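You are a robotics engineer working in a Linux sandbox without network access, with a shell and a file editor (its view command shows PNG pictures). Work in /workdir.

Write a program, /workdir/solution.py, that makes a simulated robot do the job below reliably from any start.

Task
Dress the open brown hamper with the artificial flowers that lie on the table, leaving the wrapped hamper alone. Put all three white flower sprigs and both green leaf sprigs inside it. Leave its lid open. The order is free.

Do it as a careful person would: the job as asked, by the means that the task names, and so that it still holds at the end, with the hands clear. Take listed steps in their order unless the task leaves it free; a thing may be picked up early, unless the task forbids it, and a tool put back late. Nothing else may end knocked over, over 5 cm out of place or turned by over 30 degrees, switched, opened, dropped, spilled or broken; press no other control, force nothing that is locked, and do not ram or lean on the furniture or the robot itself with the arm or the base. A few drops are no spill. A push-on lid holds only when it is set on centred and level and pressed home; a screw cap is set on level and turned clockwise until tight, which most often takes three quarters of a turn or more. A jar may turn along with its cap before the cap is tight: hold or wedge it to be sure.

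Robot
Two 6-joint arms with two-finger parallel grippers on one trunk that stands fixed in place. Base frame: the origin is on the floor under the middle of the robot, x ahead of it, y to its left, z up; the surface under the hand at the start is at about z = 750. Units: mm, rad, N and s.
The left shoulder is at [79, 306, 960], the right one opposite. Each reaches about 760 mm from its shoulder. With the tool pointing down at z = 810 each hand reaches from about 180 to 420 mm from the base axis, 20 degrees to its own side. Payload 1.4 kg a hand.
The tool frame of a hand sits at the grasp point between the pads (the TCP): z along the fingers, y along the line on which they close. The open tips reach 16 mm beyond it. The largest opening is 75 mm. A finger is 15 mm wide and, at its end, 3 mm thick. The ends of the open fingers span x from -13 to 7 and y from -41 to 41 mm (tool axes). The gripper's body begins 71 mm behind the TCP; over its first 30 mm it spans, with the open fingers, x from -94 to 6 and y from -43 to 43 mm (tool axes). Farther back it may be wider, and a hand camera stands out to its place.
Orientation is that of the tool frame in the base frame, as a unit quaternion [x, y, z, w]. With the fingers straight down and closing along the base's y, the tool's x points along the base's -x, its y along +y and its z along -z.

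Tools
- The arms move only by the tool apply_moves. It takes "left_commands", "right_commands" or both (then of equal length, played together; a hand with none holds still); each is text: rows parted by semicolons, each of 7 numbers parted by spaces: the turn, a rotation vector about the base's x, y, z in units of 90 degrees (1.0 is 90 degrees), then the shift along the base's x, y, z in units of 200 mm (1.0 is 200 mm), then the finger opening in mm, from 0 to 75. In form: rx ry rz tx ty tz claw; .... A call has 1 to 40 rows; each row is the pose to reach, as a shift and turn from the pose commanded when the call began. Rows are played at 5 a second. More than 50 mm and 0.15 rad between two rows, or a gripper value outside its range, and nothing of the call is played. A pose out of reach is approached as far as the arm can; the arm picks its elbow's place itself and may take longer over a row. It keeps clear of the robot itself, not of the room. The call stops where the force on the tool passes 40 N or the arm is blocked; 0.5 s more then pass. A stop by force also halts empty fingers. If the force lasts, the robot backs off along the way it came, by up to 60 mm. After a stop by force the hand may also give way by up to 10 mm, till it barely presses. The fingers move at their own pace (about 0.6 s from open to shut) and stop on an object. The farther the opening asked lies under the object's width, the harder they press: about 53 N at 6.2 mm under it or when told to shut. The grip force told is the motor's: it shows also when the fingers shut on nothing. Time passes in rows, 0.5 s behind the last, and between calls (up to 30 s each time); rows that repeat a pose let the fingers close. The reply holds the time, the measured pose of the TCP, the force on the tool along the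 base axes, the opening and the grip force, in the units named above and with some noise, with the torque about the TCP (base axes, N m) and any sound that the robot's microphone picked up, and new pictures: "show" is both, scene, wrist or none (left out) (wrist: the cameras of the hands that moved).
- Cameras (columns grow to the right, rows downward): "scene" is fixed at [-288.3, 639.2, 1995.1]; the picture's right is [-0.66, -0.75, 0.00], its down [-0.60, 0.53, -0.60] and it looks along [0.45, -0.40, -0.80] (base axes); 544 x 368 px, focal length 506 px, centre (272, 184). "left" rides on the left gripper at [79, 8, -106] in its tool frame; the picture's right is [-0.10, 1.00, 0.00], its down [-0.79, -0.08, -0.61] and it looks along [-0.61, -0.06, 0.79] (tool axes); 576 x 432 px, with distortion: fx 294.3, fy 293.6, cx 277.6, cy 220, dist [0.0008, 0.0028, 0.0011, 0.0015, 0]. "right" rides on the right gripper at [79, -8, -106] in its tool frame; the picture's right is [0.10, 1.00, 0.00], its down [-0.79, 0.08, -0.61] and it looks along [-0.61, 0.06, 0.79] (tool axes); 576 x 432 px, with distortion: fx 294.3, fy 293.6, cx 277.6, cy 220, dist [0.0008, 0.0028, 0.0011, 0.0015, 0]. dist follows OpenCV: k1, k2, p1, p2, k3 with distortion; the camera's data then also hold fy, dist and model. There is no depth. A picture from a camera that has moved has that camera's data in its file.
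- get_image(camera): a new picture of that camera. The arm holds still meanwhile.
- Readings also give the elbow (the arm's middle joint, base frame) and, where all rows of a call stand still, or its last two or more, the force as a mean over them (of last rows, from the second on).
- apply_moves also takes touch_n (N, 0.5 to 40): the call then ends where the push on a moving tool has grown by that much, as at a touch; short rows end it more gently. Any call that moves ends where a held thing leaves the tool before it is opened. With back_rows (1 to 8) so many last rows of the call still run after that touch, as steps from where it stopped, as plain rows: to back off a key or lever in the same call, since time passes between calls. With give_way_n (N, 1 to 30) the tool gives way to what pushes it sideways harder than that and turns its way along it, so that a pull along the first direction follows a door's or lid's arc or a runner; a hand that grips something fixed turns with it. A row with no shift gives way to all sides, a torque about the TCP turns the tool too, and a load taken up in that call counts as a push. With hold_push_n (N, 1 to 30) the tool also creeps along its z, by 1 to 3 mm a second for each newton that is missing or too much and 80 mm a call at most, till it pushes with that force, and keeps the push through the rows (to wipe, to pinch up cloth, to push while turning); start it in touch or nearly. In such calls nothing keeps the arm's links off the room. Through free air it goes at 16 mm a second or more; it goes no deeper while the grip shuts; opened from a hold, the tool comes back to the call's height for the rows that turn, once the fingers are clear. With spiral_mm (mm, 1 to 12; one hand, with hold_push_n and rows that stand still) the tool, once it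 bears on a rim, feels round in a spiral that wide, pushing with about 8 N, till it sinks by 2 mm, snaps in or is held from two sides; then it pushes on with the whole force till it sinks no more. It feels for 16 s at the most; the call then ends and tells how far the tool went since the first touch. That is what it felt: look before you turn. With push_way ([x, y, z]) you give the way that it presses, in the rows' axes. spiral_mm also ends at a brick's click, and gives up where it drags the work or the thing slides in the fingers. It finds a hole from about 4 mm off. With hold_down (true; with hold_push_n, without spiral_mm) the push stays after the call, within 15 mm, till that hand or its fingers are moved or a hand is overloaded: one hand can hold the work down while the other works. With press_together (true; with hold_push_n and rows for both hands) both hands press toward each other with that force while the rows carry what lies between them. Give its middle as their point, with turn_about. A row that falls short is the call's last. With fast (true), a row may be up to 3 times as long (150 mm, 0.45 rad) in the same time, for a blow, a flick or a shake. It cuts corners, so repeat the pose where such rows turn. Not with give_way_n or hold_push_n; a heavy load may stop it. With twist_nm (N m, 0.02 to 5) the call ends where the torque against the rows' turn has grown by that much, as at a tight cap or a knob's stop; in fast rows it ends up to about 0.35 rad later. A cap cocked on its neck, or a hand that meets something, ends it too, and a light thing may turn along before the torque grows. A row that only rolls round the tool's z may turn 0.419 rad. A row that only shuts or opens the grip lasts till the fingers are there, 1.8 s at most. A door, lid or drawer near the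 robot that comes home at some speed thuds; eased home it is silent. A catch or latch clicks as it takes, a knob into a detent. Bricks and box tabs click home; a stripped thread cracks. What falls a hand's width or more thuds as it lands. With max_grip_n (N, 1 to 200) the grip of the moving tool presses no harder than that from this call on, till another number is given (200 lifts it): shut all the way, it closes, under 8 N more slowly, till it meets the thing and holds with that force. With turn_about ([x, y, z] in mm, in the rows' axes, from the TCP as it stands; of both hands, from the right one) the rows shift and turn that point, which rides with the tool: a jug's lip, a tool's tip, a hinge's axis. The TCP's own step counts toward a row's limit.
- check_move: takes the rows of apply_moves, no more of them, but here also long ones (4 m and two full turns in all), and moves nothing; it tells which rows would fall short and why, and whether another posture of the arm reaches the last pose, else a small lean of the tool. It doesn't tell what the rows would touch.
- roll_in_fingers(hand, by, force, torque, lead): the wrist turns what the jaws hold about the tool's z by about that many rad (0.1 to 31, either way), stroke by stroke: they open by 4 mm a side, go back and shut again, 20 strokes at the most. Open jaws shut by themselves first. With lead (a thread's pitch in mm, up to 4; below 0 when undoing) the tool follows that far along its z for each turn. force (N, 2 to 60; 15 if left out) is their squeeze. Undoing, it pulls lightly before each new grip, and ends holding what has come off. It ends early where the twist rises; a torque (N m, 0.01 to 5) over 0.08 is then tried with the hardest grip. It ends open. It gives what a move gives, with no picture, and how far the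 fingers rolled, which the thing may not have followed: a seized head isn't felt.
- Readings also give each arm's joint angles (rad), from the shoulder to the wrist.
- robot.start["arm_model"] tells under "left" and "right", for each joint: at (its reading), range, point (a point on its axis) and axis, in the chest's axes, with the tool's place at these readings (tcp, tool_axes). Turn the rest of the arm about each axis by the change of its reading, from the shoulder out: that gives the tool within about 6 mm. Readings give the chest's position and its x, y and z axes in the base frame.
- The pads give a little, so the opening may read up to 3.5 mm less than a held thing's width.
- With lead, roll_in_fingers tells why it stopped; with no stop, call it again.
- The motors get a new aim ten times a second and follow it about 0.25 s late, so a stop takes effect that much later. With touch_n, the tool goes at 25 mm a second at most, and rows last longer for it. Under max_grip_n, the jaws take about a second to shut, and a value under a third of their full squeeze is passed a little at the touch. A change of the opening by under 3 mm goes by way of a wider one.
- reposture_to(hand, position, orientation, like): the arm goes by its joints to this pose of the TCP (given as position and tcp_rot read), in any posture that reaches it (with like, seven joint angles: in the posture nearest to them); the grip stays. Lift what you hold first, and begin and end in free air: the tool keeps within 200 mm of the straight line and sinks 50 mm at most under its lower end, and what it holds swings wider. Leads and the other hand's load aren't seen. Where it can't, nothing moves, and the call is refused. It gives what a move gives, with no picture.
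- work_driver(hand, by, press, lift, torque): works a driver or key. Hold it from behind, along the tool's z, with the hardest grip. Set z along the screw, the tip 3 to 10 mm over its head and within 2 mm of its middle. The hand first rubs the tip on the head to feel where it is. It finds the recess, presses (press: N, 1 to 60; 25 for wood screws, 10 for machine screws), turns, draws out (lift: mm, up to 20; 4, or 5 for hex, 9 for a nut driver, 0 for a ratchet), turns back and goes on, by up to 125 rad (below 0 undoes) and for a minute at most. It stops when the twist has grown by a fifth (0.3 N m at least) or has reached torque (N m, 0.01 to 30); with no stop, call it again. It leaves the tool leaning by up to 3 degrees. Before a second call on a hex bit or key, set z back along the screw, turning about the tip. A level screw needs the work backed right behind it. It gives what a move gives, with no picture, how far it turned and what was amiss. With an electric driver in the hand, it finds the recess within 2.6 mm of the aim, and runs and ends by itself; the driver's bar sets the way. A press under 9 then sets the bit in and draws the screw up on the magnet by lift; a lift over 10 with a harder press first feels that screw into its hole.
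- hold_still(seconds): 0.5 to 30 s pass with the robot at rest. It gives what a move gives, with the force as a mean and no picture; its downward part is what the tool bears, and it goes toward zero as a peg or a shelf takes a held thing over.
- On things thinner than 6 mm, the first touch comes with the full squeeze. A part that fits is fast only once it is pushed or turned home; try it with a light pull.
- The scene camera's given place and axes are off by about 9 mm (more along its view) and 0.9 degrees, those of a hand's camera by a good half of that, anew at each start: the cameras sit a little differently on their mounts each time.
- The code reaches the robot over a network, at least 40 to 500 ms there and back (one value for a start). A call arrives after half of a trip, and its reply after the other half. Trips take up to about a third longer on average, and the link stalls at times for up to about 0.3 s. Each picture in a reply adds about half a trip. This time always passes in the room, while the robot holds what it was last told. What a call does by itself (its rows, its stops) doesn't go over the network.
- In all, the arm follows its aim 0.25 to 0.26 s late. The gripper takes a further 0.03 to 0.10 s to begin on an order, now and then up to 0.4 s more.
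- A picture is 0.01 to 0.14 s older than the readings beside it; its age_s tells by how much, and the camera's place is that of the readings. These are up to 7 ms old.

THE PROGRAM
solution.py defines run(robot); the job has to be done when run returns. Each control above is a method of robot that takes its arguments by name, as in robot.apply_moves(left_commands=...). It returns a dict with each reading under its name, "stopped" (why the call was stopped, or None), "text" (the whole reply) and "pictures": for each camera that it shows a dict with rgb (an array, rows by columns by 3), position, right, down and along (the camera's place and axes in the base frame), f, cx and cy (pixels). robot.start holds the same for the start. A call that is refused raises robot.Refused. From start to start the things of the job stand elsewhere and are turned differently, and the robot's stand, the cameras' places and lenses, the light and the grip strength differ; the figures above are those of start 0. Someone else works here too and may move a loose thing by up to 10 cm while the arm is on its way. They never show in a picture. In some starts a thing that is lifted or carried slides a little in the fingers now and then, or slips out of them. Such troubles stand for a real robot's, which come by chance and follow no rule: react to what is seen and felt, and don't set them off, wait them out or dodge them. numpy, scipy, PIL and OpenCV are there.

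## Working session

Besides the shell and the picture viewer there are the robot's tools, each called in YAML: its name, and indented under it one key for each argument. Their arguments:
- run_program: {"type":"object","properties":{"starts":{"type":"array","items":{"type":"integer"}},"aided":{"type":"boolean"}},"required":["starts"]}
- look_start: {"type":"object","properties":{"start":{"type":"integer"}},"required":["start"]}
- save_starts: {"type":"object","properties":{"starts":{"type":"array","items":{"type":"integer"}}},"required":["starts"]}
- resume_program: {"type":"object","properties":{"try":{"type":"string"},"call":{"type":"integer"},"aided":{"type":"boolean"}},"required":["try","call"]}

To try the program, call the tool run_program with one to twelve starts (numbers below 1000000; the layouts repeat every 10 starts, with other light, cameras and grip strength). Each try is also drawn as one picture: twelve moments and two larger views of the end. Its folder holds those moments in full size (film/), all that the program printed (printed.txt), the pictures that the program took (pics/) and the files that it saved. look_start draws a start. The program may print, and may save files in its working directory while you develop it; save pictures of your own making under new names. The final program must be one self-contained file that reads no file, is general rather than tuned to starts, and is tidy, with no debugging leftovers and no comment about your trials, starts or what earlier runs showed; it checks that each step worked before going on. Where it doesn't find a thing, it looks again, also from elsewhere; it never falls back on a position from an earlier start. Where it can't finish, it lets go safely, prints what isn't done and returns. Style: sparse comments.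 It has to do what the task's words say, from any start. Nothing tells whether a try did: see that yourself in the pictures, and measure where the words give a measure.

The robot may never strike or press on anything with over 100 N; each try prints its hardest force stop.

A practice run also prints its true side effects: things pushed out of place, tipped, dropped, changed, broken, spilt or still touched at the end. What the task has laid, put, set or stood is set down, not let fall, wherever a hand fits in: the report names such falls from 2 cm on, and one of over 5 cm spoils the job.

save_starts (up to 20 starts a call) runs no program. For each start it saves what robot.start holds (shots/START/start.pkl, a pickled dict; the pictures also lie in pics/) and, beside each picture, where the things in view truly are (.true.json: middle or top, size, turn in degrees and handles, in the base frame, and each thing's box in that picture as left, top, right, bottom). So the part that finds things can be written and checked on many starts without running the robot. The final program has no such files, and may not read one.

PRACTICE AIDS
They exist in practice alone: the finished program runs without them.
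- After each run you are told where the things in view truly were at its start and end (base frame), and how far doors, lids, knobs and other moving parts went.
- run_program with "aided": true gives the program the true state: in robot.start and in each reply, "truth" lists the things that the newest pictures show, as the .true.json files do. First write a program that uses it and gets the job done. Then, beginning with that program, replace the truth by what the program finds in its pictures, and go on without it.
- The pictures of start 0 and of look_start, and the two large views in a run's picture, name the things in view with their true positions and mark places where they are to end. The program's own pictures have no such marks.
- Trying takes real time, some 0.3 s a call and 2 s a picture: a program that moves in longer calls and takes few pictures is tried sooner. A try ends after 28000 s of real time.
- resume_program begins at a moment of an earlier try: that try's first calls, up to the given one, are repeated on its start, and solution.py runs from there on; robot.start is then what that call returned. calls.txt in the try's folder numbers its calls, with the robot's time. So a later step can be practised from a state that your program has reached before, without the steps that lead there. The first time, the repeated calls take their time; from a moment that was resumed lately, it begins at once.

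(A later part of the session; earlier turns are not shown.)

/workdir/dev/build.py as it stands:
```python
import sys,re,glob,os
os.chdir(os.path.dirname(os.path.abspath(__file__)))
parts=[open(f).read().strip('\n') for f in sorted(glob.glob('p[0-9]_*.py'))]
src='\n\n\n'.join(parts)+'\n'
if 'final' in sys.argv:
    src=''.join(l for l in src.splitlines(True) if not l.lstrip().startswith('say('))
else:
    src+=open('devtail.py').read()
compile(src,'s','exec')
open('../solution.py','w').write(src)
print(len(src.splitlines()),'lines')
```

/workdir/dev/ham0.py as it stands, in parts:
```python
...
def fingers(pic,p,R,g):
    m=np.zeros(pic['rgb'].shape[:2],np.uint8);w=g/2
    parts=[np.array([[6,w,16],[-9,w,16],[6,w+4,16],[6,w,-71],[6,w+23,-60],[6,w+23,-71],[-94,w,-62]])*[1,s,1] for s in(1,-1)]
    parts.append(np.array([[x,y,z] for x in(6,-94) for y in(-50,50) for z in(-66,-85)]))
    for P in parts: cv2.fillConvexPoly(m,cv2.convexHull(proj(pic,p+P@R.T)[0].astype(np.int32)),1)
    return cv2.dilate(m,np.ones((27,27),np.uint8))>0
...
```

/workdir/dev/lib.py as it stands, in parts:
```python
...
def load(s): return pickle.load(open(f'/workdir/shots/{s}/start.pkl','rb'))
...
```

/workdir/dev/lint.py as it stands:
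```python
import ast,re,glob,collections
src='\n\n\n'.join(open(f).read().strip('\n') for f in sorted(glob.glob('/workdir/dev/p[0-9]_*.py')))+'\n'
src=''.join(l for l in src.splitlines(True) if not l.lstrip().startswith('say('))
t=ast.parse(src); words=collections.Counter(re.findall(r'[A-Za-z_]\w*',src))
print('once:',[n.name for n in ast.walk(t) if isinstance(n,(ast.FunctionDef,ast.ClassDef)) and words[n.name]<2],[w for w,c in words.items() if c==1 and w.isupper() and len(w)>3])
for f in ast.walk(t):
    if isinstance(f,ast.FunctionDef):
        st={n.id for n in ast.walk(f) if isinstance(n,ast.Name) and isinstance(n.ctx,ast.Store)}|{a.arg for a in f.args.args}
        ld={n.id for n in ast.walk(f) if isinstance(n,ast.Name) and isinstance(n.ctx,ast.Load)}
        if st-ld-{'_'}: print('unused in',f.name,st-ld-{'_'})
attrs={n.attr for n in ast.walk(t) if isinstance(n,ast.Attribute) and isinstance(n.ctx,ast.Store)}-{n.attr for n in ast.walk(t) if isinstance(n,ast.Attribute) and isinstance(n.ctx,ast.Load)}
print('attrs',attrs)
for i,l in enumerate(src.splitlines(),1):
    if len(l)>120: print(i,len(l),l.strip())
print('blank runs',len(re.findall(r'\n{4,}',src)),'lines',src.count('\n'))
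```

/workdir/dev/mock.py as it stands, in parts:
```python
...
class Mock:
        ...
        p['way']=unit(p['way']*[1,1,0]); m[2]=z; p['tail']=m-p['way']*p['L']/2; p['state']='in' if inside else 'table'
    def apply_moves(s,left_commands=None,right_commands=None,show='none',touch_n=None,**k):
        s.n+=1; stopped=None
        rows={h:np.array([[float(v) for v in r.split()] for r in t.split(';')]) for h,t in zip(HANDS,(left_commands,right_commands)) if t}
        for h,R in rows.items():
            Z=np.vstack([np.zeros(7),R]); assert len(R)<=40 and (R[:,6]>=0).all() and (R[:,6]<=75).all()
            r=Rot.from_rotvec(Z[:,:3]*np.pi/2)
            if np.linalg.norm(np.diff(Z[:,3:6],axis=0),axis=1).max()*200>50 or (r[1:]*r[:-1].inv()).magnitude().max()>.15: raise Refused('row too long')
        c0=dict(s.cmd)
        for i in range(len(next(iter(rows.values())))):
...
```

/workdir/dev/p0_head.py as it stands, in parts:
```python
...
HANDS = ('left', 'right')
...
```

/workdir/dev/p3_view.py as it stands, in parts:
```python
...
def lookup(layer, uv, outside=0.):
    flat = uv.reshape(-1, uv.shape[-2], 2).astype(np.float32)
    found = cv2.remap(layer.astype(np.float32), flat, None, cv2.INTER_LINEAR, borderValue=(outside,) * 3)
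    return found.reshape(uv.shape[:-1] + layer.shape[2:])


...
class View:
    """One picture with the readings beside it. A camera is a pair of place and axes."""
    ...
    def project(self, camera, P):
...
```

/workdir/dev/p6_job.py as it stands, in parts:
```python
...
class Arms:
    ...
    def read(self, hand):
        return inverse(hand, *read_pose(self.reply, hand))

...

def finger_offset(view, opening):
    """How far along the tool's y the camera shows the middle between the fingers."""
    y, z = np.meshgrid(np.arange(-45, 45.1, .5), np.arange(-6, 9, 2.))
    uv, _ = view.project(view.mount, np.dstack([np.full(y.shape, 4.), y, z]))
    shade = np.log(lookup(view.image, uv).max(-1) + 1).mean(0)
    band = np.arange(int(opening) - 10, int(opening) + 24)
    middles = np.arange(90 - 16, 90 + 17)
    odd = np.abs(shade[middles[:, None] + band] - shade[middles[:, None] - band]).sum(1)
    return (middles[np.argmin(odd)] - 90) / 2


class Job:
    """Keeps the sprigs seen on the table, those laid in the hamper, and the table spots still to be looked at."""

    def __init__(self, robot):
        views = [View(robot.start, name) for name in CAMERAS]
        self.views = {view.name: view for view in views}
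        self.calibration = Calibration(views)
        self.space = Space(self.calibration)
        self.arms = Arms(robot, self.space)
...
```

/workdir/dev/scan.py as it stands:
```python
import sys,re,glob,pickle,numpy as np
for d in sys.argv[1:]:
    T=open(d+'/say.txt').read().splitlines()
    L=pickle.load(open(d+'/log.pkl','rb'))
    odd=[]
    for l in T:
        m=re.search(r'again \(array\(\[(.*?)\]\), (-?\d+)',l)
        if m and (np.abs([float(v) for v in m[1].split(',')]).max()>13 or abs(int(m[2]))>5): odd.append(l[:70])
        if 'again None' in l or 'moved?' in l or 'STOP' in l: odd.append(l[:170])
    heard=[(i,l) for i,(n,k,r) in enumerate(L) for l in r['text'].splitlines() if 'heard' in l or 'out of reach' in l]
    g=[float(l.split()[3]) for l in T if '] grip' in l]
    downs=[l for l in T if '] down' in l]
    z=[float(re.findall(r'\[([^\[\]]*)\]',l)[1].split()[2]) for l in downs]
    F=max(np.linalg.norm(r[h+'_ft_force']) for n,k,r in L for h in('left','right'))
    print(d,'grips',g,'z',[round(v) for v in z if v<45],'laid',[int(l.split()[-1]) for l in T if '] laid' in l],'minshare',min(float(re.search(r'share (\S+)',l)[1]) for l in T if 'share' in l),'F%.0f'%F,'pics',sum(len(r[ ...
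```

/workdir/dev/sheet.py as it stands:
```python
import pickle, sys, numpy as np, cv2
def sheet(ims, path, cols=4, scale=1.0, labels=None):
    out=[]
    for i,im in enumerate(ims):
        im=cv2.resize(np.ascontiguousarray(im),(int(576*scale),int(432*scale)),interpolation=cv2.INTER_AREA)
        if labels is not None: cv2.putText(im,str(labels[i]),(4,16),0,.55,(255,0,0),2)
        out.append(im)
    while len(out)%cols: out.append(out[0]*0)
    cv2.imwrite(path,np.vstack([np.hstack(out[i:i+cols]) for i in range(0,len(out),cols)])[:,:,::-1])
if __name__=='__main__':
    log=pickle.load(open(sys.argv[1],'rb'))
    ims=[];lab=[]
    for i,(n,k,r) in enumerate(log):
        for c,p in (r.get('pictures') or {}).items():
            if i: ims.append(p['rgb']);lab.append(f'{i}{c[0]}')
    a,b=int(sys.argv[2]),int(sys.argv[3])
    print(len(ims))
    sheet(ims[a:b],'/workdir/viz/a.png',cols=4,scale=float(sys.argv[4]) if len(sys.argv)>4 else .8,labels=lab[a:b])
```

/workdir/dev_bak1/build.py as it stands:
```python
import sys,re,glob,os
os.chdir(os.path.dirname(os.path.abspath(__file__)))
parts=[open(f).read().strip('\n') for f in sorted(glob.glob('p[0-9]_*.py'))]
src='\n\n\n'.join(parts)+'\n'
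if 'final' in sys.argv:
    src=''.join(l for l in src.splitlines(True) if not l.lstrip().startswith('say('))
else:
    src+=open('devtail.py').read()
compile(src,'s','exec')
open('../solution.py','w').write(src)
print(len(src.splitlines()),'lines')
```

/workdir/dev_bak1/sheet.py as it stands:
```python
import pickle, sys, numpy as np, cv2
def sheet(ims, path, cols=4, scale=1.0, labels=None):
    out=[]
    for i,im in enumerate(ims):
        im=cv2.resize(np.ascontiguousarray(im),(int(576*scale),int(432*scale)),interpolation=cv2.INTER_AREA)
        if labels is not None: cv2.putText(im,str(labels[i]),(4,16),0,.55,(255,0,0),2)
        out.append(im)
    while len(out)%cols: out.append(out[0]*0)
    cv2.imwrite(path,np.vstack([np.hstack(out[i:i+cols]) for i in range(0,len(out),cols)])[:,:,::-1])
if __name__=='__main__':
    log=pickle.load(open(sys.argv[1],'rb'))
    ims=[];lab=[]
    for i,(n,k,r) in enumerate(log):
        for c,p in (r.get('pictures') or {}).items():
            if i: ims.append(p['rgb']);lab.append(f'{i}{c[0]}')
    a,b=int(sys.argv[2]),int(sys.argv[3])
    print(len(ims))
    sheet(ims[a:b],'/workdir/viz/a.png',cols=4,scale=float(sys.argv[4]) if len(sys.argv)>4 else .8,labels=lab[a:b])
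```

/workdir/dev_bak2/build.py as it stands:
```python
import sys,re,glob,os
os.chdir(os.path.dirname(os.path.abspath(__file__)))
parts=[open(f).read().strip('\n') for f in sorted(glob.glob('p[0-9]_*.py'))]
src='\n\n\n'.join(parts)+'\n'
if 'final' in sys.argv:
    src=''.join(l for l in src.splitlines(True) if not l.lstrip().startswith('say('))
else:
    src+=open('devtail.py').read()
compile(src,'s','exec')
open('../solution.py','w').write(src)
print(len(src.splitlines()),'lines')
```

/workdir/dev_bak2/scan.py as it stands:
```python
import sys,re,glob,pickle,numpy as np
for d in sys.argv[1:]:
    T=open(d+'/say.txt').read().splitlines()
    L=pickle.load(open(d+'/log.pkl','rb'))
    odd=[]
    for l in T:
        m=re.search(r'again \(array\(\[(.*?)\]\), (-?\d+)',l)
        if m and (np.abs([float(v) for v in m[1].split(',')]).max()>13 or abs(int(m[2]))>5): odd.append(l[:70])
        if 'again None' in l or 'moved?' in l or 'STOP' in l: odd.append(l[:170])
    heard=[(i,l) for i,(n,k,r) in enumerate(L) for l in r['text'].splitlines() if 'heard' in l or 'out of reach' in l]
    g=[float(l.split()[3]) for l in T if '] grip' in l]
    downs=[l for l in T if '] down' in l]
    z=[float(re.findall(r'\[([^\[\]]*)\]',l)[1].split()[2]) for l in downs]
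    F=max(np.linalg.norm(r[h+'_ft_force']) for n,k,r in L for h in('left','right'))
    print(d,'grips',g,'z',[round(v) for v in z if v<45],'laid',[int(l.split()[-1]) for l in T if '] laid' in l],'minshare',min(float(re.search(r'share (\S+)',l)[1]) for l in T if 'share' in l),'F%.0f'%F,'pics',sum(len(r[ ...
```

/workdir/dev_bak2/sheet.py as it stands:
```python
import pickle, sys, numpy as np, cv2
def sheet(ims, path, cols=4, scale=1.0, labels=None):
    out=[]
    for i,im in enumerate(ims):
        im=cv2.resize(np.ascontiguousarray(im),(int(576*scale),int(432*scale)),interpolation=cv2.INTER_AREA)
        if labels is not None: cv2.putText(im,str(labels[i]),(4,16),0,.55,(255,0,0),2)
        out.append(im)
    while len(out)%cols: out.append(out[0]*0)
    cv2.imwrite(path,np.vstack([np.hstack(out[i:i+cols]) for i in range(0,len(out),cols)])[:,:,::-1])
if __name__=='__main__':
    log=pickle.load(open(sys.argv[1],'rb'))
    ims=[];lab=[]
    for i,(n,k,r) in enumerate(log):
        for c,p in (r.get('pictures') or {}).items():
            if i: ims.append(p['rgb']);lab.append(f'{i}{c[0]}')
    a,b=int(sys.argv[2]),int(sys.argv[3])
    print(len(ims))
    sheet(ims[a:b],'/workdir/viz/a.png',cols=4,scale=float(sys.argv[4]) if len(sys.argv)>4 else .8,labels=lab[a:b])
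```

run_program:
  starts: [52,54,59]

```text
start 52: the program ran to its end; ended at 363 s after 103 calls; force stops 1, the hardest at 40 N; side effects: none; picture: runs/013_start52/film.png
truly, at the start (base frame, mm): white flower sprig middle [428.0, 400.0, 757.0], turned 48.0 degrees; brown hamper middle [400.0, 134.0, 812.0], turned -177.0 degrees; white flower sprig middle [450.0, 352.0, 755.0], turned -90.0 degrees; white flower sprig middle [390.0, -252.0, 757.0], turned -3.0 degrees; leaf sprig middle [406.0, -150.0, 755.0], turned -90.0 degrees; leaf sprig middle [469.0, -289.0, 756.0], turned 4.0 degrees; brown hamper lid middle [534.0, 141.0, 971.0], turned to 110.0 degrees (shut 0.0, open 110.0); tea tin lid middle [545.0, -470.0, 857.0], turned -90.0 degrees; tea tin middle [545.0, -470.0, 806.0], turned -90.0 degrees; lemon tart box middle [653.0, -254.0, 887.0], turned 5.0 degrees; tape dispenser middle [645.0, 325.0, 895.0], turned -90.0 degrees; lid middle [545.0, -555.0, 849.0], turned -90.0 degrees; orange marmalade jar middle [545.0, -555.0, 801.0], turned -90.0 degrees; glue stick middle [650.0, 390.0, 1009.0], turned -90.0 degrees; small brocade gift tub middle [734.0, -316.0, 908.0], turned 8.0 degrees; shrink film middle [726.0, -211.0, 903.0]
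truly, at the end (base frame, mm): white flower sprig middle [392.0, 126.0, 766.0], turned 15.0 degrees; brown hamper middle [400.0, 134.0, 812.0], turned -177.0 degrees; white flower sprig middle [433.0, 118.0, 764.0], turned -160.0 degrees; white flower sprig middle [409.0, 165.0, 764.0], turned 2.0 degrees; leaf sprig middle [424.0, 167.0, 770.0], turned 133.0 degrees; leaf sprig middle [382.0, 138.0, 767.0], turned 156.0 degrees; tea tin lid middle [545.0, -470.0, 857.0], turned -90.0 degrees; lid middle [545.0, -555.0, 849.0], turned -90.0 degrees; tea tin middle [545.0, -470.0, 806.0], turned -90.0 degrees; orange marmalade jar middle [545.0, -555.0, 801.0], turned -90.0 degrees; lid middle [545.0, -640.0, 842.0], turned -90.0 degrees
truly, parts that move: brown hamper lid turns from 0 (shut) to 110 (open) degrees: 110 at the start, 110 to 110 on the way, 110 at the end; packed hamper lid turns from 0 (shut) to 110 (open) degrees: 109.5 at the start, 109.5 to 109.5 on the way, 109.5 at the end
13 stopped in row 7 (right hand): the force on the tool passed its limit at 40 N (the readings are from after the stop); the commande
Step given up: the fingers missed the stem
Step given up: the fingers missed the stem
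Done: the sprigs are in the hamper

start 54: the program ran to its end; ended at 299 s after 85 calls; force stops 0; side effects: none; picture: runs/013_start54/film.png
truly, at the start (base frame, mm): white flower sprig middle [478.0, 350.0, 757.0], turned 48.0 degrees; brown hamper middle [422.0, -1.0, 812.0], turned -27.0 degrees; white flower sprig middle [500.0, 302.0, 755.0], turned -90.0 degrees; white flower sprig middle [440.0, -302.0, 757.0], turned -3.0 degrees; leaf sprig middle [456.0, -200.0, 755.0], turned -90.0 degrees; leaf sprig middle [519.0, -339.0, 756.0], turned 4.0 degrees; brown hamper lid middle [303.0, 60.0, 971.0], turned to 110.0 degrees (shut 0.0, open 110.0); tea tin lid middle [595.0, -520.0, 857.0], turned -90.0 degrees; tape dispenser middle [695.0, 275.0, 895.0], turned -90.0 degrees; tea tin middle [595.0, -520.0, 806.0], turned -90.0 degrees; lemon tart box middle [703.0, -304.0, 887.0], turned 5.0 degrees; large brocade gift tub middle [704.0, -358.0, 900.0], turned 7.0 degrees; prayer mat case middle [705.0, -211.0, 954.0], turned 21.0 degrees; sponge middle [620.0, 510.0, 766.0]; glue stick middle [700.0, 340.0, 1009.0], turned -90.0 degrees; orange marmalade jar middle [595.0, -605.0, 801.0], turned -90.0 degrees
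truly, at the end (base frame, mm): white flower sprig middle [458.0, -24.0, 767.0], turned 153.0 degrees; brown hamper middle [422.0, -1.0, 812.0], turned -27.0 degrees; white flower sprig middle [424.0, 32.0, 769.0], turned -26.0 degrees; white flower sprig middle [428.0, -5.0, 764.0], turned 170.0 degrees; leaf sprig middle [468.0, -3.0, 762.0], turned 131.0 degrees; leaf sprig middle [423.0, -15.0, 766.0], turned 148.0 degrees; brown hamper lid middle [303.0, 60.0, 971.0], turned to 110.0 degrees (shut 0.0, open 110.0)
truly, parts that move: brown hamper lid turns from 0 (shut) to 110 (open) degrees: 110 at the start, 110 to 110 on the way, 110 at the end; packed hamper lid turns from 0 (shut) to 110 (open) degrees: 109.5 at the start, 109.5 to 109.5 on the way, 109.5 at the end
Done: the sprigs are in the hamper

start 59: the program ran to its end; ended at 308 s after 88 calls; force stops 0; side effects: none; picture: runs/013_start59/film.png
truly, at the start (base frame, mm): white flower sprig middle [478.0, 350.0, 757.0], turned 48.0 degrees; brown hamper middle [423.0, 13.0, 812.0], turned -154.0 degrees; white flower sprig middle [500.0, 302.0, 755.0], turned -90.0 degrees; white flower sprig middle [440.0, -302.0, 757.0], turned -3.0 degrees; leaf sprig middle [456.0, -200.0, 755.0], turned -90.0 degrees; leaf sprig middle [519.0, -339.0, 756.0], turned 4.0 degrees; brown hamper lid middle [544.0, 71.0, 971.0], turned to 110.0 degrees (shut 0.0, open 110.0); tea tin lid middle [595.0, -520.0, 857.0], turned -90.0 degrees; lemon tart box middle [703.0, -304.0, 887.0], turned 5.0 degrees; tea tin middle [595.0, -520.0, 806.0], turned -90.0 degrees; large brocade gift tub middle [704.0, -358.0, 900.0], turned 7.0 degrees; prayer mat case middle [705.0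, -211.0, 954.0], turned 21.0 degrees; sponge middle [620.0, 510.0, 766.0]; glue stick middle [700.0, 340.0, 1009.0], turned -90.0 degrees; orange marmalade jar middle [595.0, -605.0, 801.0], turned -90.0 degrees; shrink film middle [776.0, -261.0, 903.0]
truly, at the end (base frame, mm): white flower sprig middle [454.0, -1.0, 766.0], turned 23.0 degrees; brown hamper middle [423.0, 13.0, 812.0], turned -154.0 degrees; white flower sprig middle [456.0, -9.0, 772.0], turned -136.0 degrees; white flower sprig middle [413.0, 5.0, 764.0], turned 34.0 degrees; leaf sprig middle [427.0, 31.0, 762.0], turned 12.0 degrees; leaf sprig middle [411.0, 5.0, 767.0], turned 19.0 degrees; tea tin lid middle [595.0, -520.0, 857.0], turned -90.0 degrees
truly, parts that move: brown hamper lid turns from 0 (shut) to 110 (open) degrees: 110 at the start, 110 to 110 on the way, 110 at the end; packed hamper lid turns from 0 (shut) to 110 (open) degrees: 109.5 at the start, 109.5 to 109.5 on the way, 109.5 at the end; spray bottle trigger turns from 0 (shut) to 20 (open) degrees: -0 at the start, -0 to -0 on the way, -0 at the end
Done: the sprigs are in the hamper
```

```bash
cd /workdir/runs; export OMP_NUM_THREADS=1; python3 ../dev/scan.py 013_* | cut -c1-420; grep -v "\] path" 013_start52/say.txt | sed -n 1,75p | cut -c1-190; cat ../dev/pv.py
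```

```text
013_start52 grips [2.5, 2.8, 2.5, 2.8, 0.0, 0.0, 2.5] z [6, 13, 4, 9, 11] laid [106, 156, 118, 102, 115] minshare 0.0 F18 pics 65 ['[13 t62] STOP stopped in row 7 (right hand): the force on the tool passed its limit at 40 N (the readings are from after the stop); the commanded pose is now the measured'] [(38, 'heard: thud')]
013_start54 grips [2.6, 2.6, 2.2, 2.6, 2.6] z [2, 13, 4, 4, 12] laid [127, 138, 109, 154, 173] minshare 0.0 F14 pics 51 [] []
013_start59 grips [2.8, 2.4, 2.8, 2.8, 2.4] z [3, 3, 16, 15, 12] laid [146, 136, 140, 164, 147] minshare 0.0 F14 pics 53 ['[41 t154] again (array([  6.5, -13.6,   0. ]), 0)'] []
[0 t0] locate [398.2 137.1   3.3] 0.9069652706384659
[4 t18] locate [407.3 128.3  -3. ] 1.3340560793876648
[4 t18] found [<[504. 347.] a180 L64 st41 r22>]
[4 t18] found [<[ 465. -288.] a273 L209 st153 r22>, <[ 385. -245.] a267 L170 st132 r22 W>, <[ 374. -147.] a177 L108 st65 r22>]
[4 t18] look right gain 0.84 cost -16.0
[7 t36] hamper [ 399.8  133.6 -178.2] share 0.95 [array([-0.3, -0.6, -0.3, -1.1,  0.1,  0.4]), array([-0.1,  0.2,  0.5,  0.9,  0.2, -3.4])]
[7 t36] found [<[420. 429.] a139 L75 st53 r22>]
[7 t36] look right gain 0.97 cost -18.9
[9 t46] hamper [ 399.4  132.7 -178.1] share 0.96 [array([-0.4, -0.6, -0.3, -1.1,  0.1,  0.3]), array([-0.1,  0.1,  0.5,  1. ,  0.2, -3.4])]
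[9 t46] found [<[ 453. -296.] a274 L208 st152 r22 W>, <[ 377. -257.] a269 L173 st131 r22 W>, <[ 392. -161.] a178 L159 st117 r22 W>]
[9 t46] transfer right <[ 377. -257.] a269 L173 st131 r22 W> [57.9  1.4 16.6  0.1  0. ] cost 1.6 False 0
[11 t57] hamper [ 398.8  131.8 -177.9] share 0.97 [array([-0.4, -0.6, -0.3, -1.1,  0.1,  0.2]), array([-0.1,  0.1,  0.5,  1.1,  0.3, -3.4])]
[11 t57] match -10 0.04 [67. 61. 54. 46. 26. 35. 38. 45. 47. 43. 49.]
[11 t57] again (array([-3.5, 10.2,  0. ]), -2)
[12 t60] hamper [ 398.8  131.7 -177.9] share 1.00 [array([-0.4, -0.6, -0.3, -1.1,  0.1,  0.2]), array([-0.1,  0. ,  0.5,  1.1,  0.4, -3.4])]
[12 t60] match 0 0.06 [66. 62. 55. 48. 37.  6. 32. 37. 44. 39. 46.]
[12 t60] again (array([ 0.2, -0. ,  0. ]), 0)
[12 t60] low [10.9  0.2 31.8] offset -8.0
[13 t62] STOP stopped in row 7 (right hand): the force on the tool passed its limit at 40 N (the readings are from after the stop); the commanded pose is now the measured one
[13 t62] pressed [ 2.6  0.7 -1.3] [0. 0. 0.] [0.1, -0.5, -0.5]
[14 t63] eased [ 2.5  1.1 -2.2] [-0.8, -0.2, 4.0]
[15 t64] grip 2.5 [ 3.6  2.3 -2.6]
[16 t67] place [-13.4 -16.5  -3.    1.7   0.9 -17.4   7.1] cost 1.2 crowding 0.12
[18 t77] hamper [ 396.1  131.4 -177.5] share 0.93 [array([-0.4, -0.6, -0.3, -1. ,  0. ,  0.1]), array([-0.9,  0.1,  0.5,  1. ,  0.4, -4.2])]
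[18 t77] place [-14.3 -16.6  -3.    1.7   0.5 -17.4   7. ] cost 1.1 crowding 0.08
[19 t81] down [ 0.4  2.3 65.3] [0.2 2.2 5.3] [-2.1, -3.2, 1.0]
[20 t83] down [1.5 3.1 6.2] [1.3 3.  6.2] [-3.5, -5.1, 2.3]
[23 t89] laid 106
[23 t89] look left gain 0.80 cost -15.6
[26 t106] hamper [ 398.1  130.  -177.9] share 0.91 [array([-0.4, -0.7, -0.4, -0.8,  0.4, -0.3]), array([-1. ,  0.1,  0.5,  1. ,  0.4, -4.2])]
[26 t106] found []
[26 t106] look left gain 0.97 cost -18.9
[27 t113] hamper [ 400.6  132.7 -178.1] share 0.96 [array([-0.7, -1.1, -0.1, -1. ,  0.4, -0.2]), array([-1.2,  0.2,  0.4,  0.8,  0.6, -4.3])]
[27 t113] found [<[438. 406.] a317 L180 st126 r22 W>, <[460. 353.] a180 L154 st123 r22 W>]
[27 t113] transfer left <[438. 406.] a317 L180 st126 r22 W> [76.3  0.6  4.6 12.1  0. ] cost 1.5 False 0
[28 t120] hamper [ 400.1  132.6 -177.9] share 0.96 [array([-0.7, -1.1, -0.1, -1. ,  0.4, -0.2]), array([-1.2,  0.2,  0.4,  0.8,  0.6, -4.3])]
[28 t120] match 2 0.13 [81. 76. 68. 56. 49. 15. 43. 56. 66. 73. 77.]
[28 t120] again (array([-0.8, -3.7,  0. ]), 0)
[29 t123] hamper [ 400.1  132.5 -177.9] share 0.94 [array([-0.7, -1.1, -0.1, -1. ,  0.4, -0.2]), array([-1.2,  0.2,  0.4,  0.8,  0.6, -4.3])]
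[29 t123] match 0 0.23 [81. 75. 65. 55. 44. 23. 33. 52. 63. 70. 74.]
[29 t123] again (array([0.3, 0.3, 0. ]), 0)
[29 t123] low [ 1.9 -2.1 32.9] offset -2.5
[30 t126] pressed [-1.6 -0.4  6.9] [-1.1 -0.3 21. ] [-7.5, -2.6, 16.4]
[31 t126] eased [-3.3 -2.7  1.7] [-2.4, -2.7, 7.5]
[32 t128] grip 2.8 [-2.8 -2.9 -1.2]
[33 t130] place [12.6 10.  10.1  0.7 -0.  -0.   0. ] cost 0.0 crowding -0.00
[34 t135] hamper [ 399.6  131.2 -177.8] share 0.95 [array([-0.6, -0.3, -0.3, -0.9, -0.1,  0.1]), array([-1.2,  0.2,  0.4,  0.8,  0.5, -4.3])]
[34 t135] place [12.6  9.  10.1  0.7  0.  -0.   0. ] cost 0.0 crowding -0.00
[35 t139] down [ 2.   0.8 65.5] [1.9 0.8 5.4] [-0.2, 1.0, 1.3]
[36 t141] down [ 8.4 -5.7 12.6] [ 8.  -5.2 12.3] [-0.5, 0.7, 6.8]
[39 t147] laid 156
[39 t147] look left gain 1.00 cost -19.8
[40 t150] hamper [ 400.   131.9 -177.7] share 0.94 [array([-0.8, -0.3, -0.5, -0.9, -0.2,  0.1]), array([-1.2,  0.2,  0.4,  0.8,  0.5, -4.3])]
[40 t150] found [<[457. 350.] a179 L151 st119 r22 W>]
[40 t150] transfer left <[457. 350.] a179 L151 st119 r22 W> [71.2  1.6 18.5  0.3  1.8] cost 0.6 False 0
[41 t157] hamper [ 400.1  130.9 -177.7] share 0.83 [array([-0.7, -0.3, -0.7, -0.9, -0.2,  0.2]), array([-1.3,  0.2,  0.4,  0.8,  0.5, -4.3])]
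[41 t157] match 0 0.02 [61. 47. 36. 23. 13.  2.  8. 13. 22. 33. 47.]
[41 t157] again (array([-0.1, -3.8,  0. ]), 0)
[42 t160] hamper [ 400.   130.1 -177.7] share 0.98 [array([-0.7, -0.2, -0.7, -0.8, -0.2,  0.3]), array([-1.3,  0.2,  0.4,  0.8,  0.5, -4.3])]
[42 t160] match -4 0.07 [66. 56. 45. 34. 22. 11. 15. 22. 29. 37. 47.]
[42 t160] again (array([ 4. , -1.4,  0. ]), 0)
[42 t160] low [-1.6  1.4 32.7] offset -2.5
[43 t162] pressed [0.5 0.3 0.4] [ 0.6  0.3 14.3] [-3.1, 1.6, 10.6]
[44 t163] eased [-0.3 -0.1 -0.8] [-0.2, 0.6, 5.8]
[45 t165] grip 2.5 [ 0.1 -4.1 -1. ]
[46 t167] place [-38.1  29.7  11.6   0.7  -0.5  14.1   0.3] cost 0.3 crowding 0.06
[47 t174] hamper [ 401.8  129.  -177.8] share 0.91 [array([-0.8, -0. , -0.8, -1. , -0.1, -0.1]), array([-1.4,  0.2,  0.4,  0.8,  0.5, -4.3])]
[47 t174] place [-38.1  29.8  11.6   0.7  -0.5  14.2   0. ] cost 0.3 crowding 0.05
[48 t179] down [ 1.  -0.9 63.4] [ 1.  -0.9  3.4] [0.8, -0.7, 1.7]
[49 t181] down [ 0.4 -1.   4.4] [ 0.4 -1.1  4.3] [0.7, 0.6, 3.3]
[52 t186] laid 118
[52 t186] look right gain 0.99 cost -19.3
[54 t200] hamper [ 401.8  129.2 -177.8] share 0.98 [array([-0.8, -0. , -0.8, -1. , -0.1, -0.1]), array([-1.4,  0.2,  0.4,  0.9,  0.5, -4.3])]
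[54 t200] found [<[ 461. -302.] a273 L211 st155 r22 W>, <[ 400. -166.] a178 L164 st122 r22 W>]
[54 t200] transfer right <[ 461. -302.] a273 L211 st155 r22 W> [82.   0.9 16.6 11.5  1.8] cost 4.8 False 1
import pickle,sys
from sheet import sheet
log=pickle.load(open(sys.argv[1]+'/log.pkl','rb'))
ims=[];lab=[]
for a in sys.argv[2:]:
    i=int(a.rstrip('s'))
    for c,p in log[i][2]['pictures'].items():
        if (c=='scene')==a.endswith('s'): ims.append(p['rgb']);lab.append(f'{i}{c[0]}')
sheet(ims,'/workdir/viz/a.png',cols=min(len(ims),3),scale=1. if len(ims)<7 else .8,labels=lab)
```

```bash
cd /workdir/runs; export OMP_NUM_THREADS=1; grep -v "\] path\|\] hamper" 013_start52/say.txt | sed -n '/^\[54 t200\] transfer/,$p' | cut -c1-170 | tail -52; C=$(grep "\] low" 013_start52/say.txt | sed 's/^\[\([0-9]*\).*/\1/' | tr '\n' ' '); echo $C; cd ../dev; set -- $C; python3 pv.py ../runs/013_start52 $1 $4 $5 $6 $7 $(($7-1))
```

```text
[56 t211] low [-0.5  4.9 33.3] offset -7.0
[57 t213] pressed [-0.8 -0.8 -0.8] [-0.9 -0.9 13.2] [-3.0, 2.1, 10.2]
[58 t214] eased [-1.8 -0.9 -1.4] [0.7, 1.6, 7.7]
[59 t215] grip 2.8 [-4.3 -1.  -4.5]
[60 t218] place [ -8.2  -4.2 -15.3   1.5   2.  -16.3   7.1] cost 2.0 crowding 0.17
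[62 t230] place [ -8.2  -3.7 -15.3   1.5   1.6 -16.2   7.1] cost 1.9 crowding 0.17
[63 t234] down [-2.  -0.6 62.5] [-2.1 -0.8  2.5] [-5.0, -8.5, -0.3]
[64 t236] down [1.4 3.9 9.2] [1.1 3.6 9.2] [-2.4, -3.9, 2.2]
[67 t241] laid 102
[67 t241] look right gain 1.00 cost -19.4
[69 t250] found [<[ 401. -159.] a178 L168 st124 r22 W>]
[69 t250] transfer right <[ 401. -159.] a178 L168 st124 r22 W> [71.5  1.6 17.6  4.1  2.5] cost 1.9 False 0
[70 t258] match -8 0.02 [47. 37. 27. 33. 10.  6. 13. 20. 29. 39. 49.]
[70 t258] again (array([8.1, 6.8, 0. ]), 1)
[71 t261] match 0 0.03 [54. 46. 37. 36. 25.  3. 19. 15. 23. 30. 41.]
[71 t261] again (array([0. , 1.2, 0. ]), 0)
[71 t261] low [ 2.6 -8.6 32.5] offset -8.0
[72 t263] pressed [-2.5 -0.1  4.6] [-2.6 -0.2 18.7] [-6.1, -3.1, 16.5]
[73 t264] eased [-3.1 -0.2  2.1] [-1.5, -1.1, 8.2]
[74 t265] grip 0.0 [-2.1  1.4  1.7]
[76 t269] look right gain 1.00 cost -19.6
[77 t274] found [<[ 412. -157.] a179 L164 st123 r22 W>]
[77 t274] transfer right <[ 412. -157.] a179 L164 st123 r22 W> [70.8  2.  22.5  3.5  2. ] cost 2.0 False 0
[78 t281] match 0 0.00 [50. 40. 30. 29. 19.  0.  9. 16. 26. 37. 48.]
[78 t281] again (array([0.2, 9. , 0. ]), 0)
[79 t284] match 0 0.03 [48. 42. 33. 31. 29.  3. 14. 15. 24. 34. 42.]
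[79 t284] again (array([0. , 0.3, 0. ]), 0)
[79 t284] low [ 4.8 -5.6 33.7] offset -8.0
[80 t286] pressed [1.  3.  2.8] [ 0.6  2.8 16.8] [-6.4, -2.3, 15.5]
[81 t287] eased [0.3 5.1 1. ] [-1.7, -0.3, 7.5]
[82 t288] grip 0.0 [-0.2  4.9 -4.6]
[84 t292] look right gain 1.00 cost -19.7
[85 t297] found [<[ 418. -188.] a192 L165 st122 r22 W>]
[85 t297] transfer right <[ 418. -188.] a192 L165 st122 r22 W> [71.9  1.5 23.9 -0.2  1.3] cost 2.1 False 0
[86 t305] match 4 0.00 [54. 44. 35. 29. 16.  2.  4. 11. 20. 31. 44.]
[86 t305] again (array([-6. ,  9.2,  0. ]), 0)
[87 t308] match 2 0.03 [51. 44. 37. 32. 29.  4.  9. 11. 19. 28. 38.]
[87 t308] again (array([-2. , -0.4,  0. ]), 0)
[87 t308] low [ 9.3 -7.1 32.6] offset -8.0
[88 t310] pressed [-1.  -0.9 -5.9] [-1.1 -0.9  8.1] [-1.7, -1.6, 10.7]
[89 t311] eased [ 0.  -1.1 -4.1] [-1.4, -0.7, 6.8]
[90 t312] grip 2.5 [ 0.9  1.8 -4.2]
[91 t315] place [-30.3 -24.3 -21.1   1.2   1.1 -20.2   5.1] cost 2.0 crowding 0.08
[93 t325] place [-30.3 -27.  -21.    1.2   1.3 -20.2   5.6] cost 2.0 crowding 0.07
[94 t329] down [ 0.1  1.3 65.3] [-0.1  1.2  5.3] [-1.0, -0.9, 1.6]
[95 t331] down [ 1.2  3.9 11. ] [ 0.8  3.7 10.9] [-2.7, -2.9, 4.4]
[98 t336] laid 115
[98 t336] look right gain 0.70 cost -13.1
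[100 t347] found []
[100 t347] look right gain 0.59 cost -11.1
[101 t354] found []
[101 t354] look left gain 0.00 cost 0.0
12 29 42 56 71 79 87
```

View /workdir/viz/a.png

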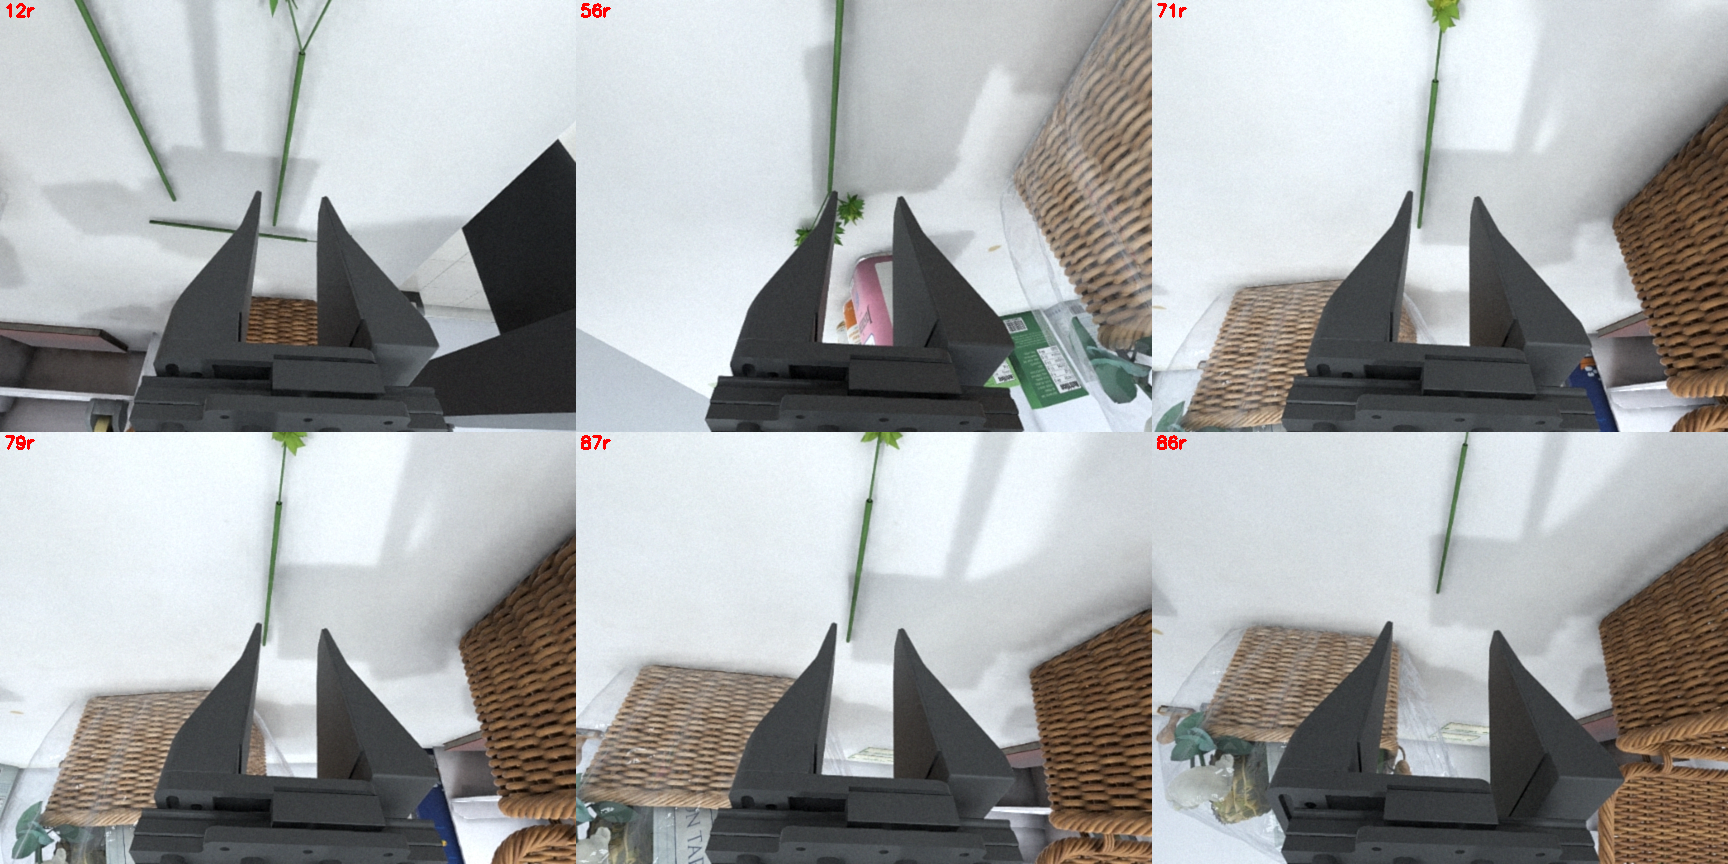

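```bash
cd /workdir/dev; export OMP_NUM_THREADS=1; for d in ../runs/0{07,08,12,13}_*; do echo -n "$(basename $d): "; grep "\] low" $d/say.txt | sed 's/.*offset //' | tr '\n' ' '; echo; done; cat > t13.py <<'E'
from lib import *
import re
log=pickle.load(open(sys.argv[1]+'/log.pkl','rb')); ims=[];lab=[]
for i in map(int,sys.argv[2:]):
    r=log[i][2]; h=[c for c in r['pictures'] if c!='scene'][0]; v=View(r,h); w=r[h+'_grip_width']
    im=cv2.resize(v.image.clip(0,255).astype(np.uint8),None,fx=3,fy=3)
    P=np.array([[4,y,z] for y in(-w/2,w/2) for z in(16,8,0,-10,-30)],float)
    for u in v.project(v.mount,P)[0]: cv2.circle(im,tuple((u*3+1).astype(int)),3,(255,0,0),-1)
    print(i,w,v.mount[0],v.centre,v.focal,finger_offset(v,30))
    ims.append(im[450:882,560:1136]); lab.append(i)
sheet(ims,'/workdir/viz/a.png',cols=3,labels=lab)
E
python3 t13.py ../runs/013_start52 12 29 71
```

```text
007_start32: -1.0 -2.5 -1.0 0.5 0.0 
007_start34: -2.0 -1.5 -1.0 -3.5 -3.5 
007_start36: 2.5 0.5 2.5 -5.0 8.0 
007_start37: -2.0 2.0 2.5 -1.5 -2.0 2.5 
007_start38: -2.0 0.5 0.0 -1.5 -1.5 
007_start39: 2.5 8.0 1.5 8.0 8.0 
008_start27: 6.0 -2.5 -7.0 -3.0 6.5 
008_start40: 5.0 -8.0 -2.0 -2.5 8.0 
008_start43: -0.5 4.5 6.0 0.0 0.0 
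008_start45: 0.5 2.0 2.0 5.5 5.0 
012_start105: 3.0 4.5 2.5 -0.5 -1.0 
012_start106: 0.0 0.5 0.0 -2.5 -3.0 
012_start118: 1.0 3.5 3.5 1.0 2.5 
012_start123: 2.0 2.0 2.0 2.0 1.5 
012_start13: 8.0 8.0 1.5 2.0 1.5 
012_start140: -6.0 8.0 -5.5 5.5 6.0 
013_start52: -8.0 -2.5 -2.5 -7.0 -8.0 -8.0 -8.0 
013_start54: 0.5 0.0 0.5 -2.0 -1.0 
013_start59: -0.5 -0.5 8.0 -1.5 -5.5 
12 29.7 [  79.2   -8.1 -107.1] [277.6 220. ] [294.3 293.6] -8.0
29 29.4 [  79.8    8.  -106.1] [277.6 220. ] [294.3 293.6] -2.5
71 30.2 [  79.2   -7.5 -106.6] [277.6 220. ] [294.3 293.6] -8.0
```

View /workdir/viz/a.png

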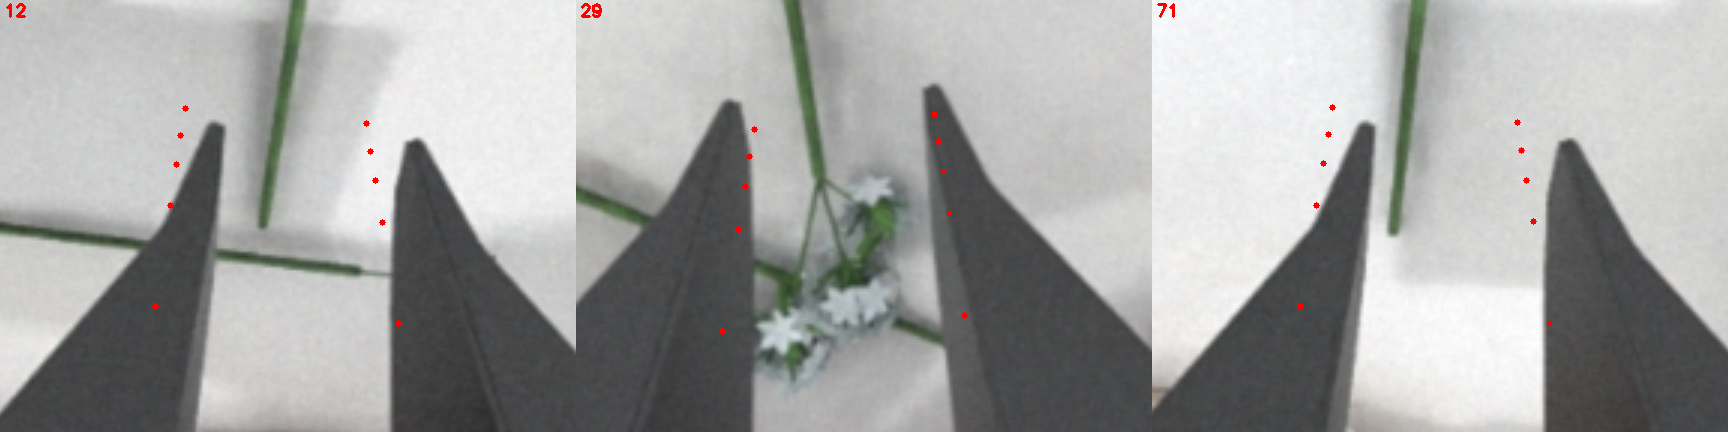

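```bash
cd /workdir/dev; export OMP_NUM_THREADS=1; cat > t14.py <<'E'
from lib import *
import re,os
def finger_offset2(view, opening):
    y, z = np.meshgrid(np.arange(-60, 60.1, .5), np.arange(-2, 11, 2.))
    uv, _ = view.project(view.mount, np.dstack([np.full(y.shape, 4.), y, z]))
    colour = np.log(lookup(view.image, uv) + 1)
    light = (colour.max(-1) + np.ptp(colour, axis=-1)).mean(0)
    offsets = np.arange(-14, 14.1, .5)
    depths = np.arange(.5, 3.1, .5)
    def at(reach):
        return sum(np.interp(offsets[:, None] + sign * reach, y[0], light).mean(1) for sign in (-1, 1))
    c = at(opening / 2 - 1 - depths) - at(opening / 2 - 1 + depths)
    return offsets[np.argmax(c)], c.max()
for d in sorted(glob.glob('/workdir/runs/0*_start*/')):
    if not os.path.exists(d+'say.txt') or d<'/workdir/runs/006': continue
    log=pickle.load(open(d+'log.pkl','rb')); low=[int(re.match(r'\[(\d+)',l)[1]) for l in open(d+'say.txt') if '] low' in l]
    out={h:[] for h in HANDS}
    for h in HANDS:
        o,c=finger_offset2(View(log[0][2],h),log[0][2][h+'_grip_width']); out[h].append(f'S{o}({c:.1f})')
    for i in low:
        r=log[i][2]; h=[c for c in r['pictures'] if c!='scene'][0]
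        o,c=finger_offset2(View(r,h),r[h+'_grip_width']); out[h].append(f'{o}({c:.1f})')
    print(d[14:-1],'L',*out['left'],' R',*out['right'])
E
python3 t14.py
```

```text
006_start21 L S5.0(1.3) 2.5(1.4) 2.0(1.3)  R S-5.5(1.2) -7.5(1.5) -9.0(0.9) -7.5(1.4)
006_start23 L S3.5(0.5) -3.5(1.5) -3.5(1.7)  R S0.5(1.5) 0.5(0.9) 0.5(1.4) 0.0(1.2)
006_start25 L S-4.0(0.8) -1.5(1.1) -1.5(1.3)  R S5.0(1.4) 4.5(1.3) 5.0(0.9) 4.5(1.2)
006_start27 L S-6.0(0.7)  R S-5.5(0.5)
007_start32 L S2.0(1.1) -0.5(1.5) -1.0(1.6)  R S-1.0(1.1) -1.0(1.5) -0.5(1.4) -1.0(1.6)
007_start34 L S-2.5(1.2) -3.0(1.6) -2.5(1.5)  R S-2.0(1.5) -2.5(1.4) -2.0(1.3) -2.0(1.3)
007_start36 L S0.5(0.6) -4.5(1.3) -5.0(1.5)  R S2.5(1.2) 1.5(1.7) 0.0(1.4) 1.5(1.6)
007_start37 L S2.5(1.1) 3.0(0.6) 3.0(0.9) 3.0(0.8)  R S-1.5(0.8) -2.0(1.7) -1.5(1.7) -2.0(1.5)
007_start38 L S-0.5(0.8) 0.5(1.7) 0.5(1.4)  R S1.0(0.8) -2.0(1.4) -2.0(1.7) -2.0(1.2)
007_start39 L S-2.5(1.1) -4.5(1.8) -4.5(1.5)  R S2.0(1.2) 2.0(1.4) 1.5(1.1) 1.5(0.8)
008_start27 L S-6.0(0.7) -2.0(1.4) -2.0(1.1)  R S-5.5(0.5) -7.5(1.6) -7.5(1.7) -7.5(1.3)
008_start40 L S6.5(0.8) 5.5(1.5) 5.5(1.4)  R S-2.5(1.2) -3.0(1.2) -3.5(1.6) -3.5(1.7)
008_start43 L S0.5(1.6) -0.5(1.6) 0.0(2.2) 0.5(1.8)  R S7.5(1.1) 4.5(1.6) 5.0(1.5)
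008_start45 L S2.5(0.5) 6.0(1.4) 5.0(1.3)  R S3.5(1.1) 0.5(1.4) 0.5(1.3) 1.0(1.3)
012_start105 L S-1.0(0.9) -0.5(1.7) -0.5(1.5)  R S3.0(1.4) 2.5(1.5) 2.5(1.6) 2.0(1.3)
012_start106 L S-3.5(0.8) -2.0(1.7) -2.5(1.7)  R S3.5(1.1) 0.0(1.5) 0.0(1.4) -0.5(1.2)
012_start118 L S8.5(0.3) 3.0(1.4) 3.5(1.3)  R S4.5(0.6) 1.5(1.4) 1.0(1.2) 2.0(1.7)
012_start123 L S2.0(1.6) 2.0(1.6) 2.5(2.2) 2.0(1.9)  R S1.5(0.6) 1.5(1.2) 1.5(1.2)
012_start13 L S-4.0(1.5) -4.5(1.7) -4.0(1.8)  R S2.0(1.1) 0.0(1.5) 0.5(1.0) 0.5(1.6)
012_start140 L S-4.5(1.0) -3.5(1.2) -4.5(1.4)  R S-6.5(1.5) -6.5(1.2) -6.5(1.4) -7.0(1.5)
013_start52 L S1.5(0.9) -0.5(1.5) -1.0(1.6)  R S7.5(0.6) 5.5(1.8) 5.5(1.6) 6.0(1.6) 6.0(1.5) 5.5(1.7)
013_start54 L S-0.5(1.4) -1.0(1.5) -1.0(1.6)  R S2.5(1.3) -1.0(1.3) -1.5(1.3) -1.0(1.4)
013_start59 L S-7.5(0.6) -4.0(1.5) -3.5(1.3)  R S1.0(0.6) -1.0(1.8) -1.0(1.4) -1.5(1.1)
```

```bash
cd /workdir/dev; export OMP_NUM_THREADS=1; python3 - <<'E'
s=open('p6_job.py').read()
a=s.index('def finger_offset'); b=s.index('class Job')
s=s[:a]+'''def finger_offset(view, opening):
    """How far along the tool's y the camera shows the light gap between the dark fingers."""
    y, z = np.meshgrid(np.arange(-60, 60.1, .5), np.arange(-2, 11, 2.))
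    uv, _ = view.project(view.mount, np.dstack([np.full(y.shape, 4.), y, z]))
    colour = np.log(lookup(view.image, uv) + 1)
    light = (colour.max(-1) + np.ptp(colour, axis=-1)).mean(0)
    offsets, edge, band = np.arange(-14, 14.1, .5), opening / 2 - 1, np.arange(.5, 3.1, .5)
    inside, outside = (np.interp(offsets[:, None] + np.r_[reach, -reach], y[0], light).sum(1)
                       for reach in (edge - band, edge + band))
    return offsets[np.argmax(inside - outside)]


'''+s[b:]
open('p6_job.py','w').write(s)
import pickle
L=pickle.load(open('../runs/013_start52/log.pkl','rb'))
print(L[13][1]['right_commands']); print(L[13][2]['text'][:1200]); print(L[12][2]['text'][:420])
E
python3 t13.py ../runs/013_start52 12 29 71; python3 lint.py; python3 build.py
```

```text
-0.00043 0.00169 -0.00092 -0.00986 0.00008 -0.01789 30.00000; -0.00129 0.00508 -0.00276 -0.03037 0.00005 -0.05321 30.00000; -0.00219 0.00848 -0.00461 -0.05192 -0.00024 -0.08791 30.00000; -0.00223 0.00866 -0.00471 -0.05148 0.00002 -0.12839 30.00000; -0.00223 0.00866 -0.00471 -0.05092 0.00012 -0.16923 30.00000; -0.00223 0.00866 -0.00471 -0.05151 0.00001 -0.21007 30.00000; -0.00223 0.00866 -0.00471 -0.05225 -0.00012 -0.23049 30.00000
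time: 62.2
left_position: [167.4, 454.0, 991.5]
left_tcp_rot: [-0.456, 0.89, 0.015, 0.022]
left_ft_force: [0.6, 0.7, 0.0]
left_torque: [-0.02, 0.02, 0.05]
left_grip_width: 17.9
left_grasp_force: 0.0
left_joint angles: [-0.956, -0.202, 0.0, 1.953, 1.337, 1.576, -0.01]
left_elbow: [40.9, 272.9, 1219.2]
right_position: [373.3, -238.2, 767.8]
right_tcp_rot: [-0.663, 0.734, 0.091, 0.115]
right_ft_force: [0.1, -0.5, -0.5]
right_torque: [0.06, -0.02, 0.01]
right_grip_width: 29.7
right_grasp_force: 0.0
right_joint angles: [0.18, 0.452, 0.0, 2.18, 0.408, 1.295, -1.274]
right_elbow: [193.1, -275.9, 1197.9]
right joints allow a turn about the tool's z of: [3.491, -0.698]
chest position: [-0.0, 0.0, 960.0]
chest axes: [[1.0, 0.0, 0.0], [0.0, 1.0, 0.0], [0.0, 0.0, 1.0]]
stops so far: 1, the hardest at 40 N
stopped in row 7 (right hand): the force on the tool passed its limit at 40 N (the readings are from after the stop); the commanded pose is now the measured one
time: 60.1
left_position: [167.6, 454.0, 991.4]
left_tcp_rot: [-0.455, 0.89, 0.014, 0.022]
left_ft_force: [-1.1, 0.7, 1.2]
left_torque: [0.0, 0.03, -0.02]
left_grip_width: 17.9
left_grasp_force: 0.1
left_joint angles: [-0.955, -0.201, 0.0, 1.953, 1.337, 1.576, -0.01]
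left_elbow: [40.9, 272.9, 1219.2]
right_position: [381.4, -238.9, 801.1]
right_tcp_rot: [-0.666, 0.731, 0.091, 0.117]
right_ft_force: [2.3, 0.5, 1.5]
ri
12 29.7 [  79.2   -8.1 -107.1] [277.6 220. ] [294.3 293.6] 5.5
29 29.4 [  79.8    8.  -106.1] [277.6 220. ] [294.3 293.6] -0.5
71 30.2 [  79.2   -7.5 -106.6] [277.6 220. ] [294.3 293.6] 6.0
once: ['__getitem__'] ['MORPH_ELLIPSE', 'INTER_AREA', 'WARP_INVERSE_MAP']
attrs set()
blank runs 0 lines 1388
1431 lines
```

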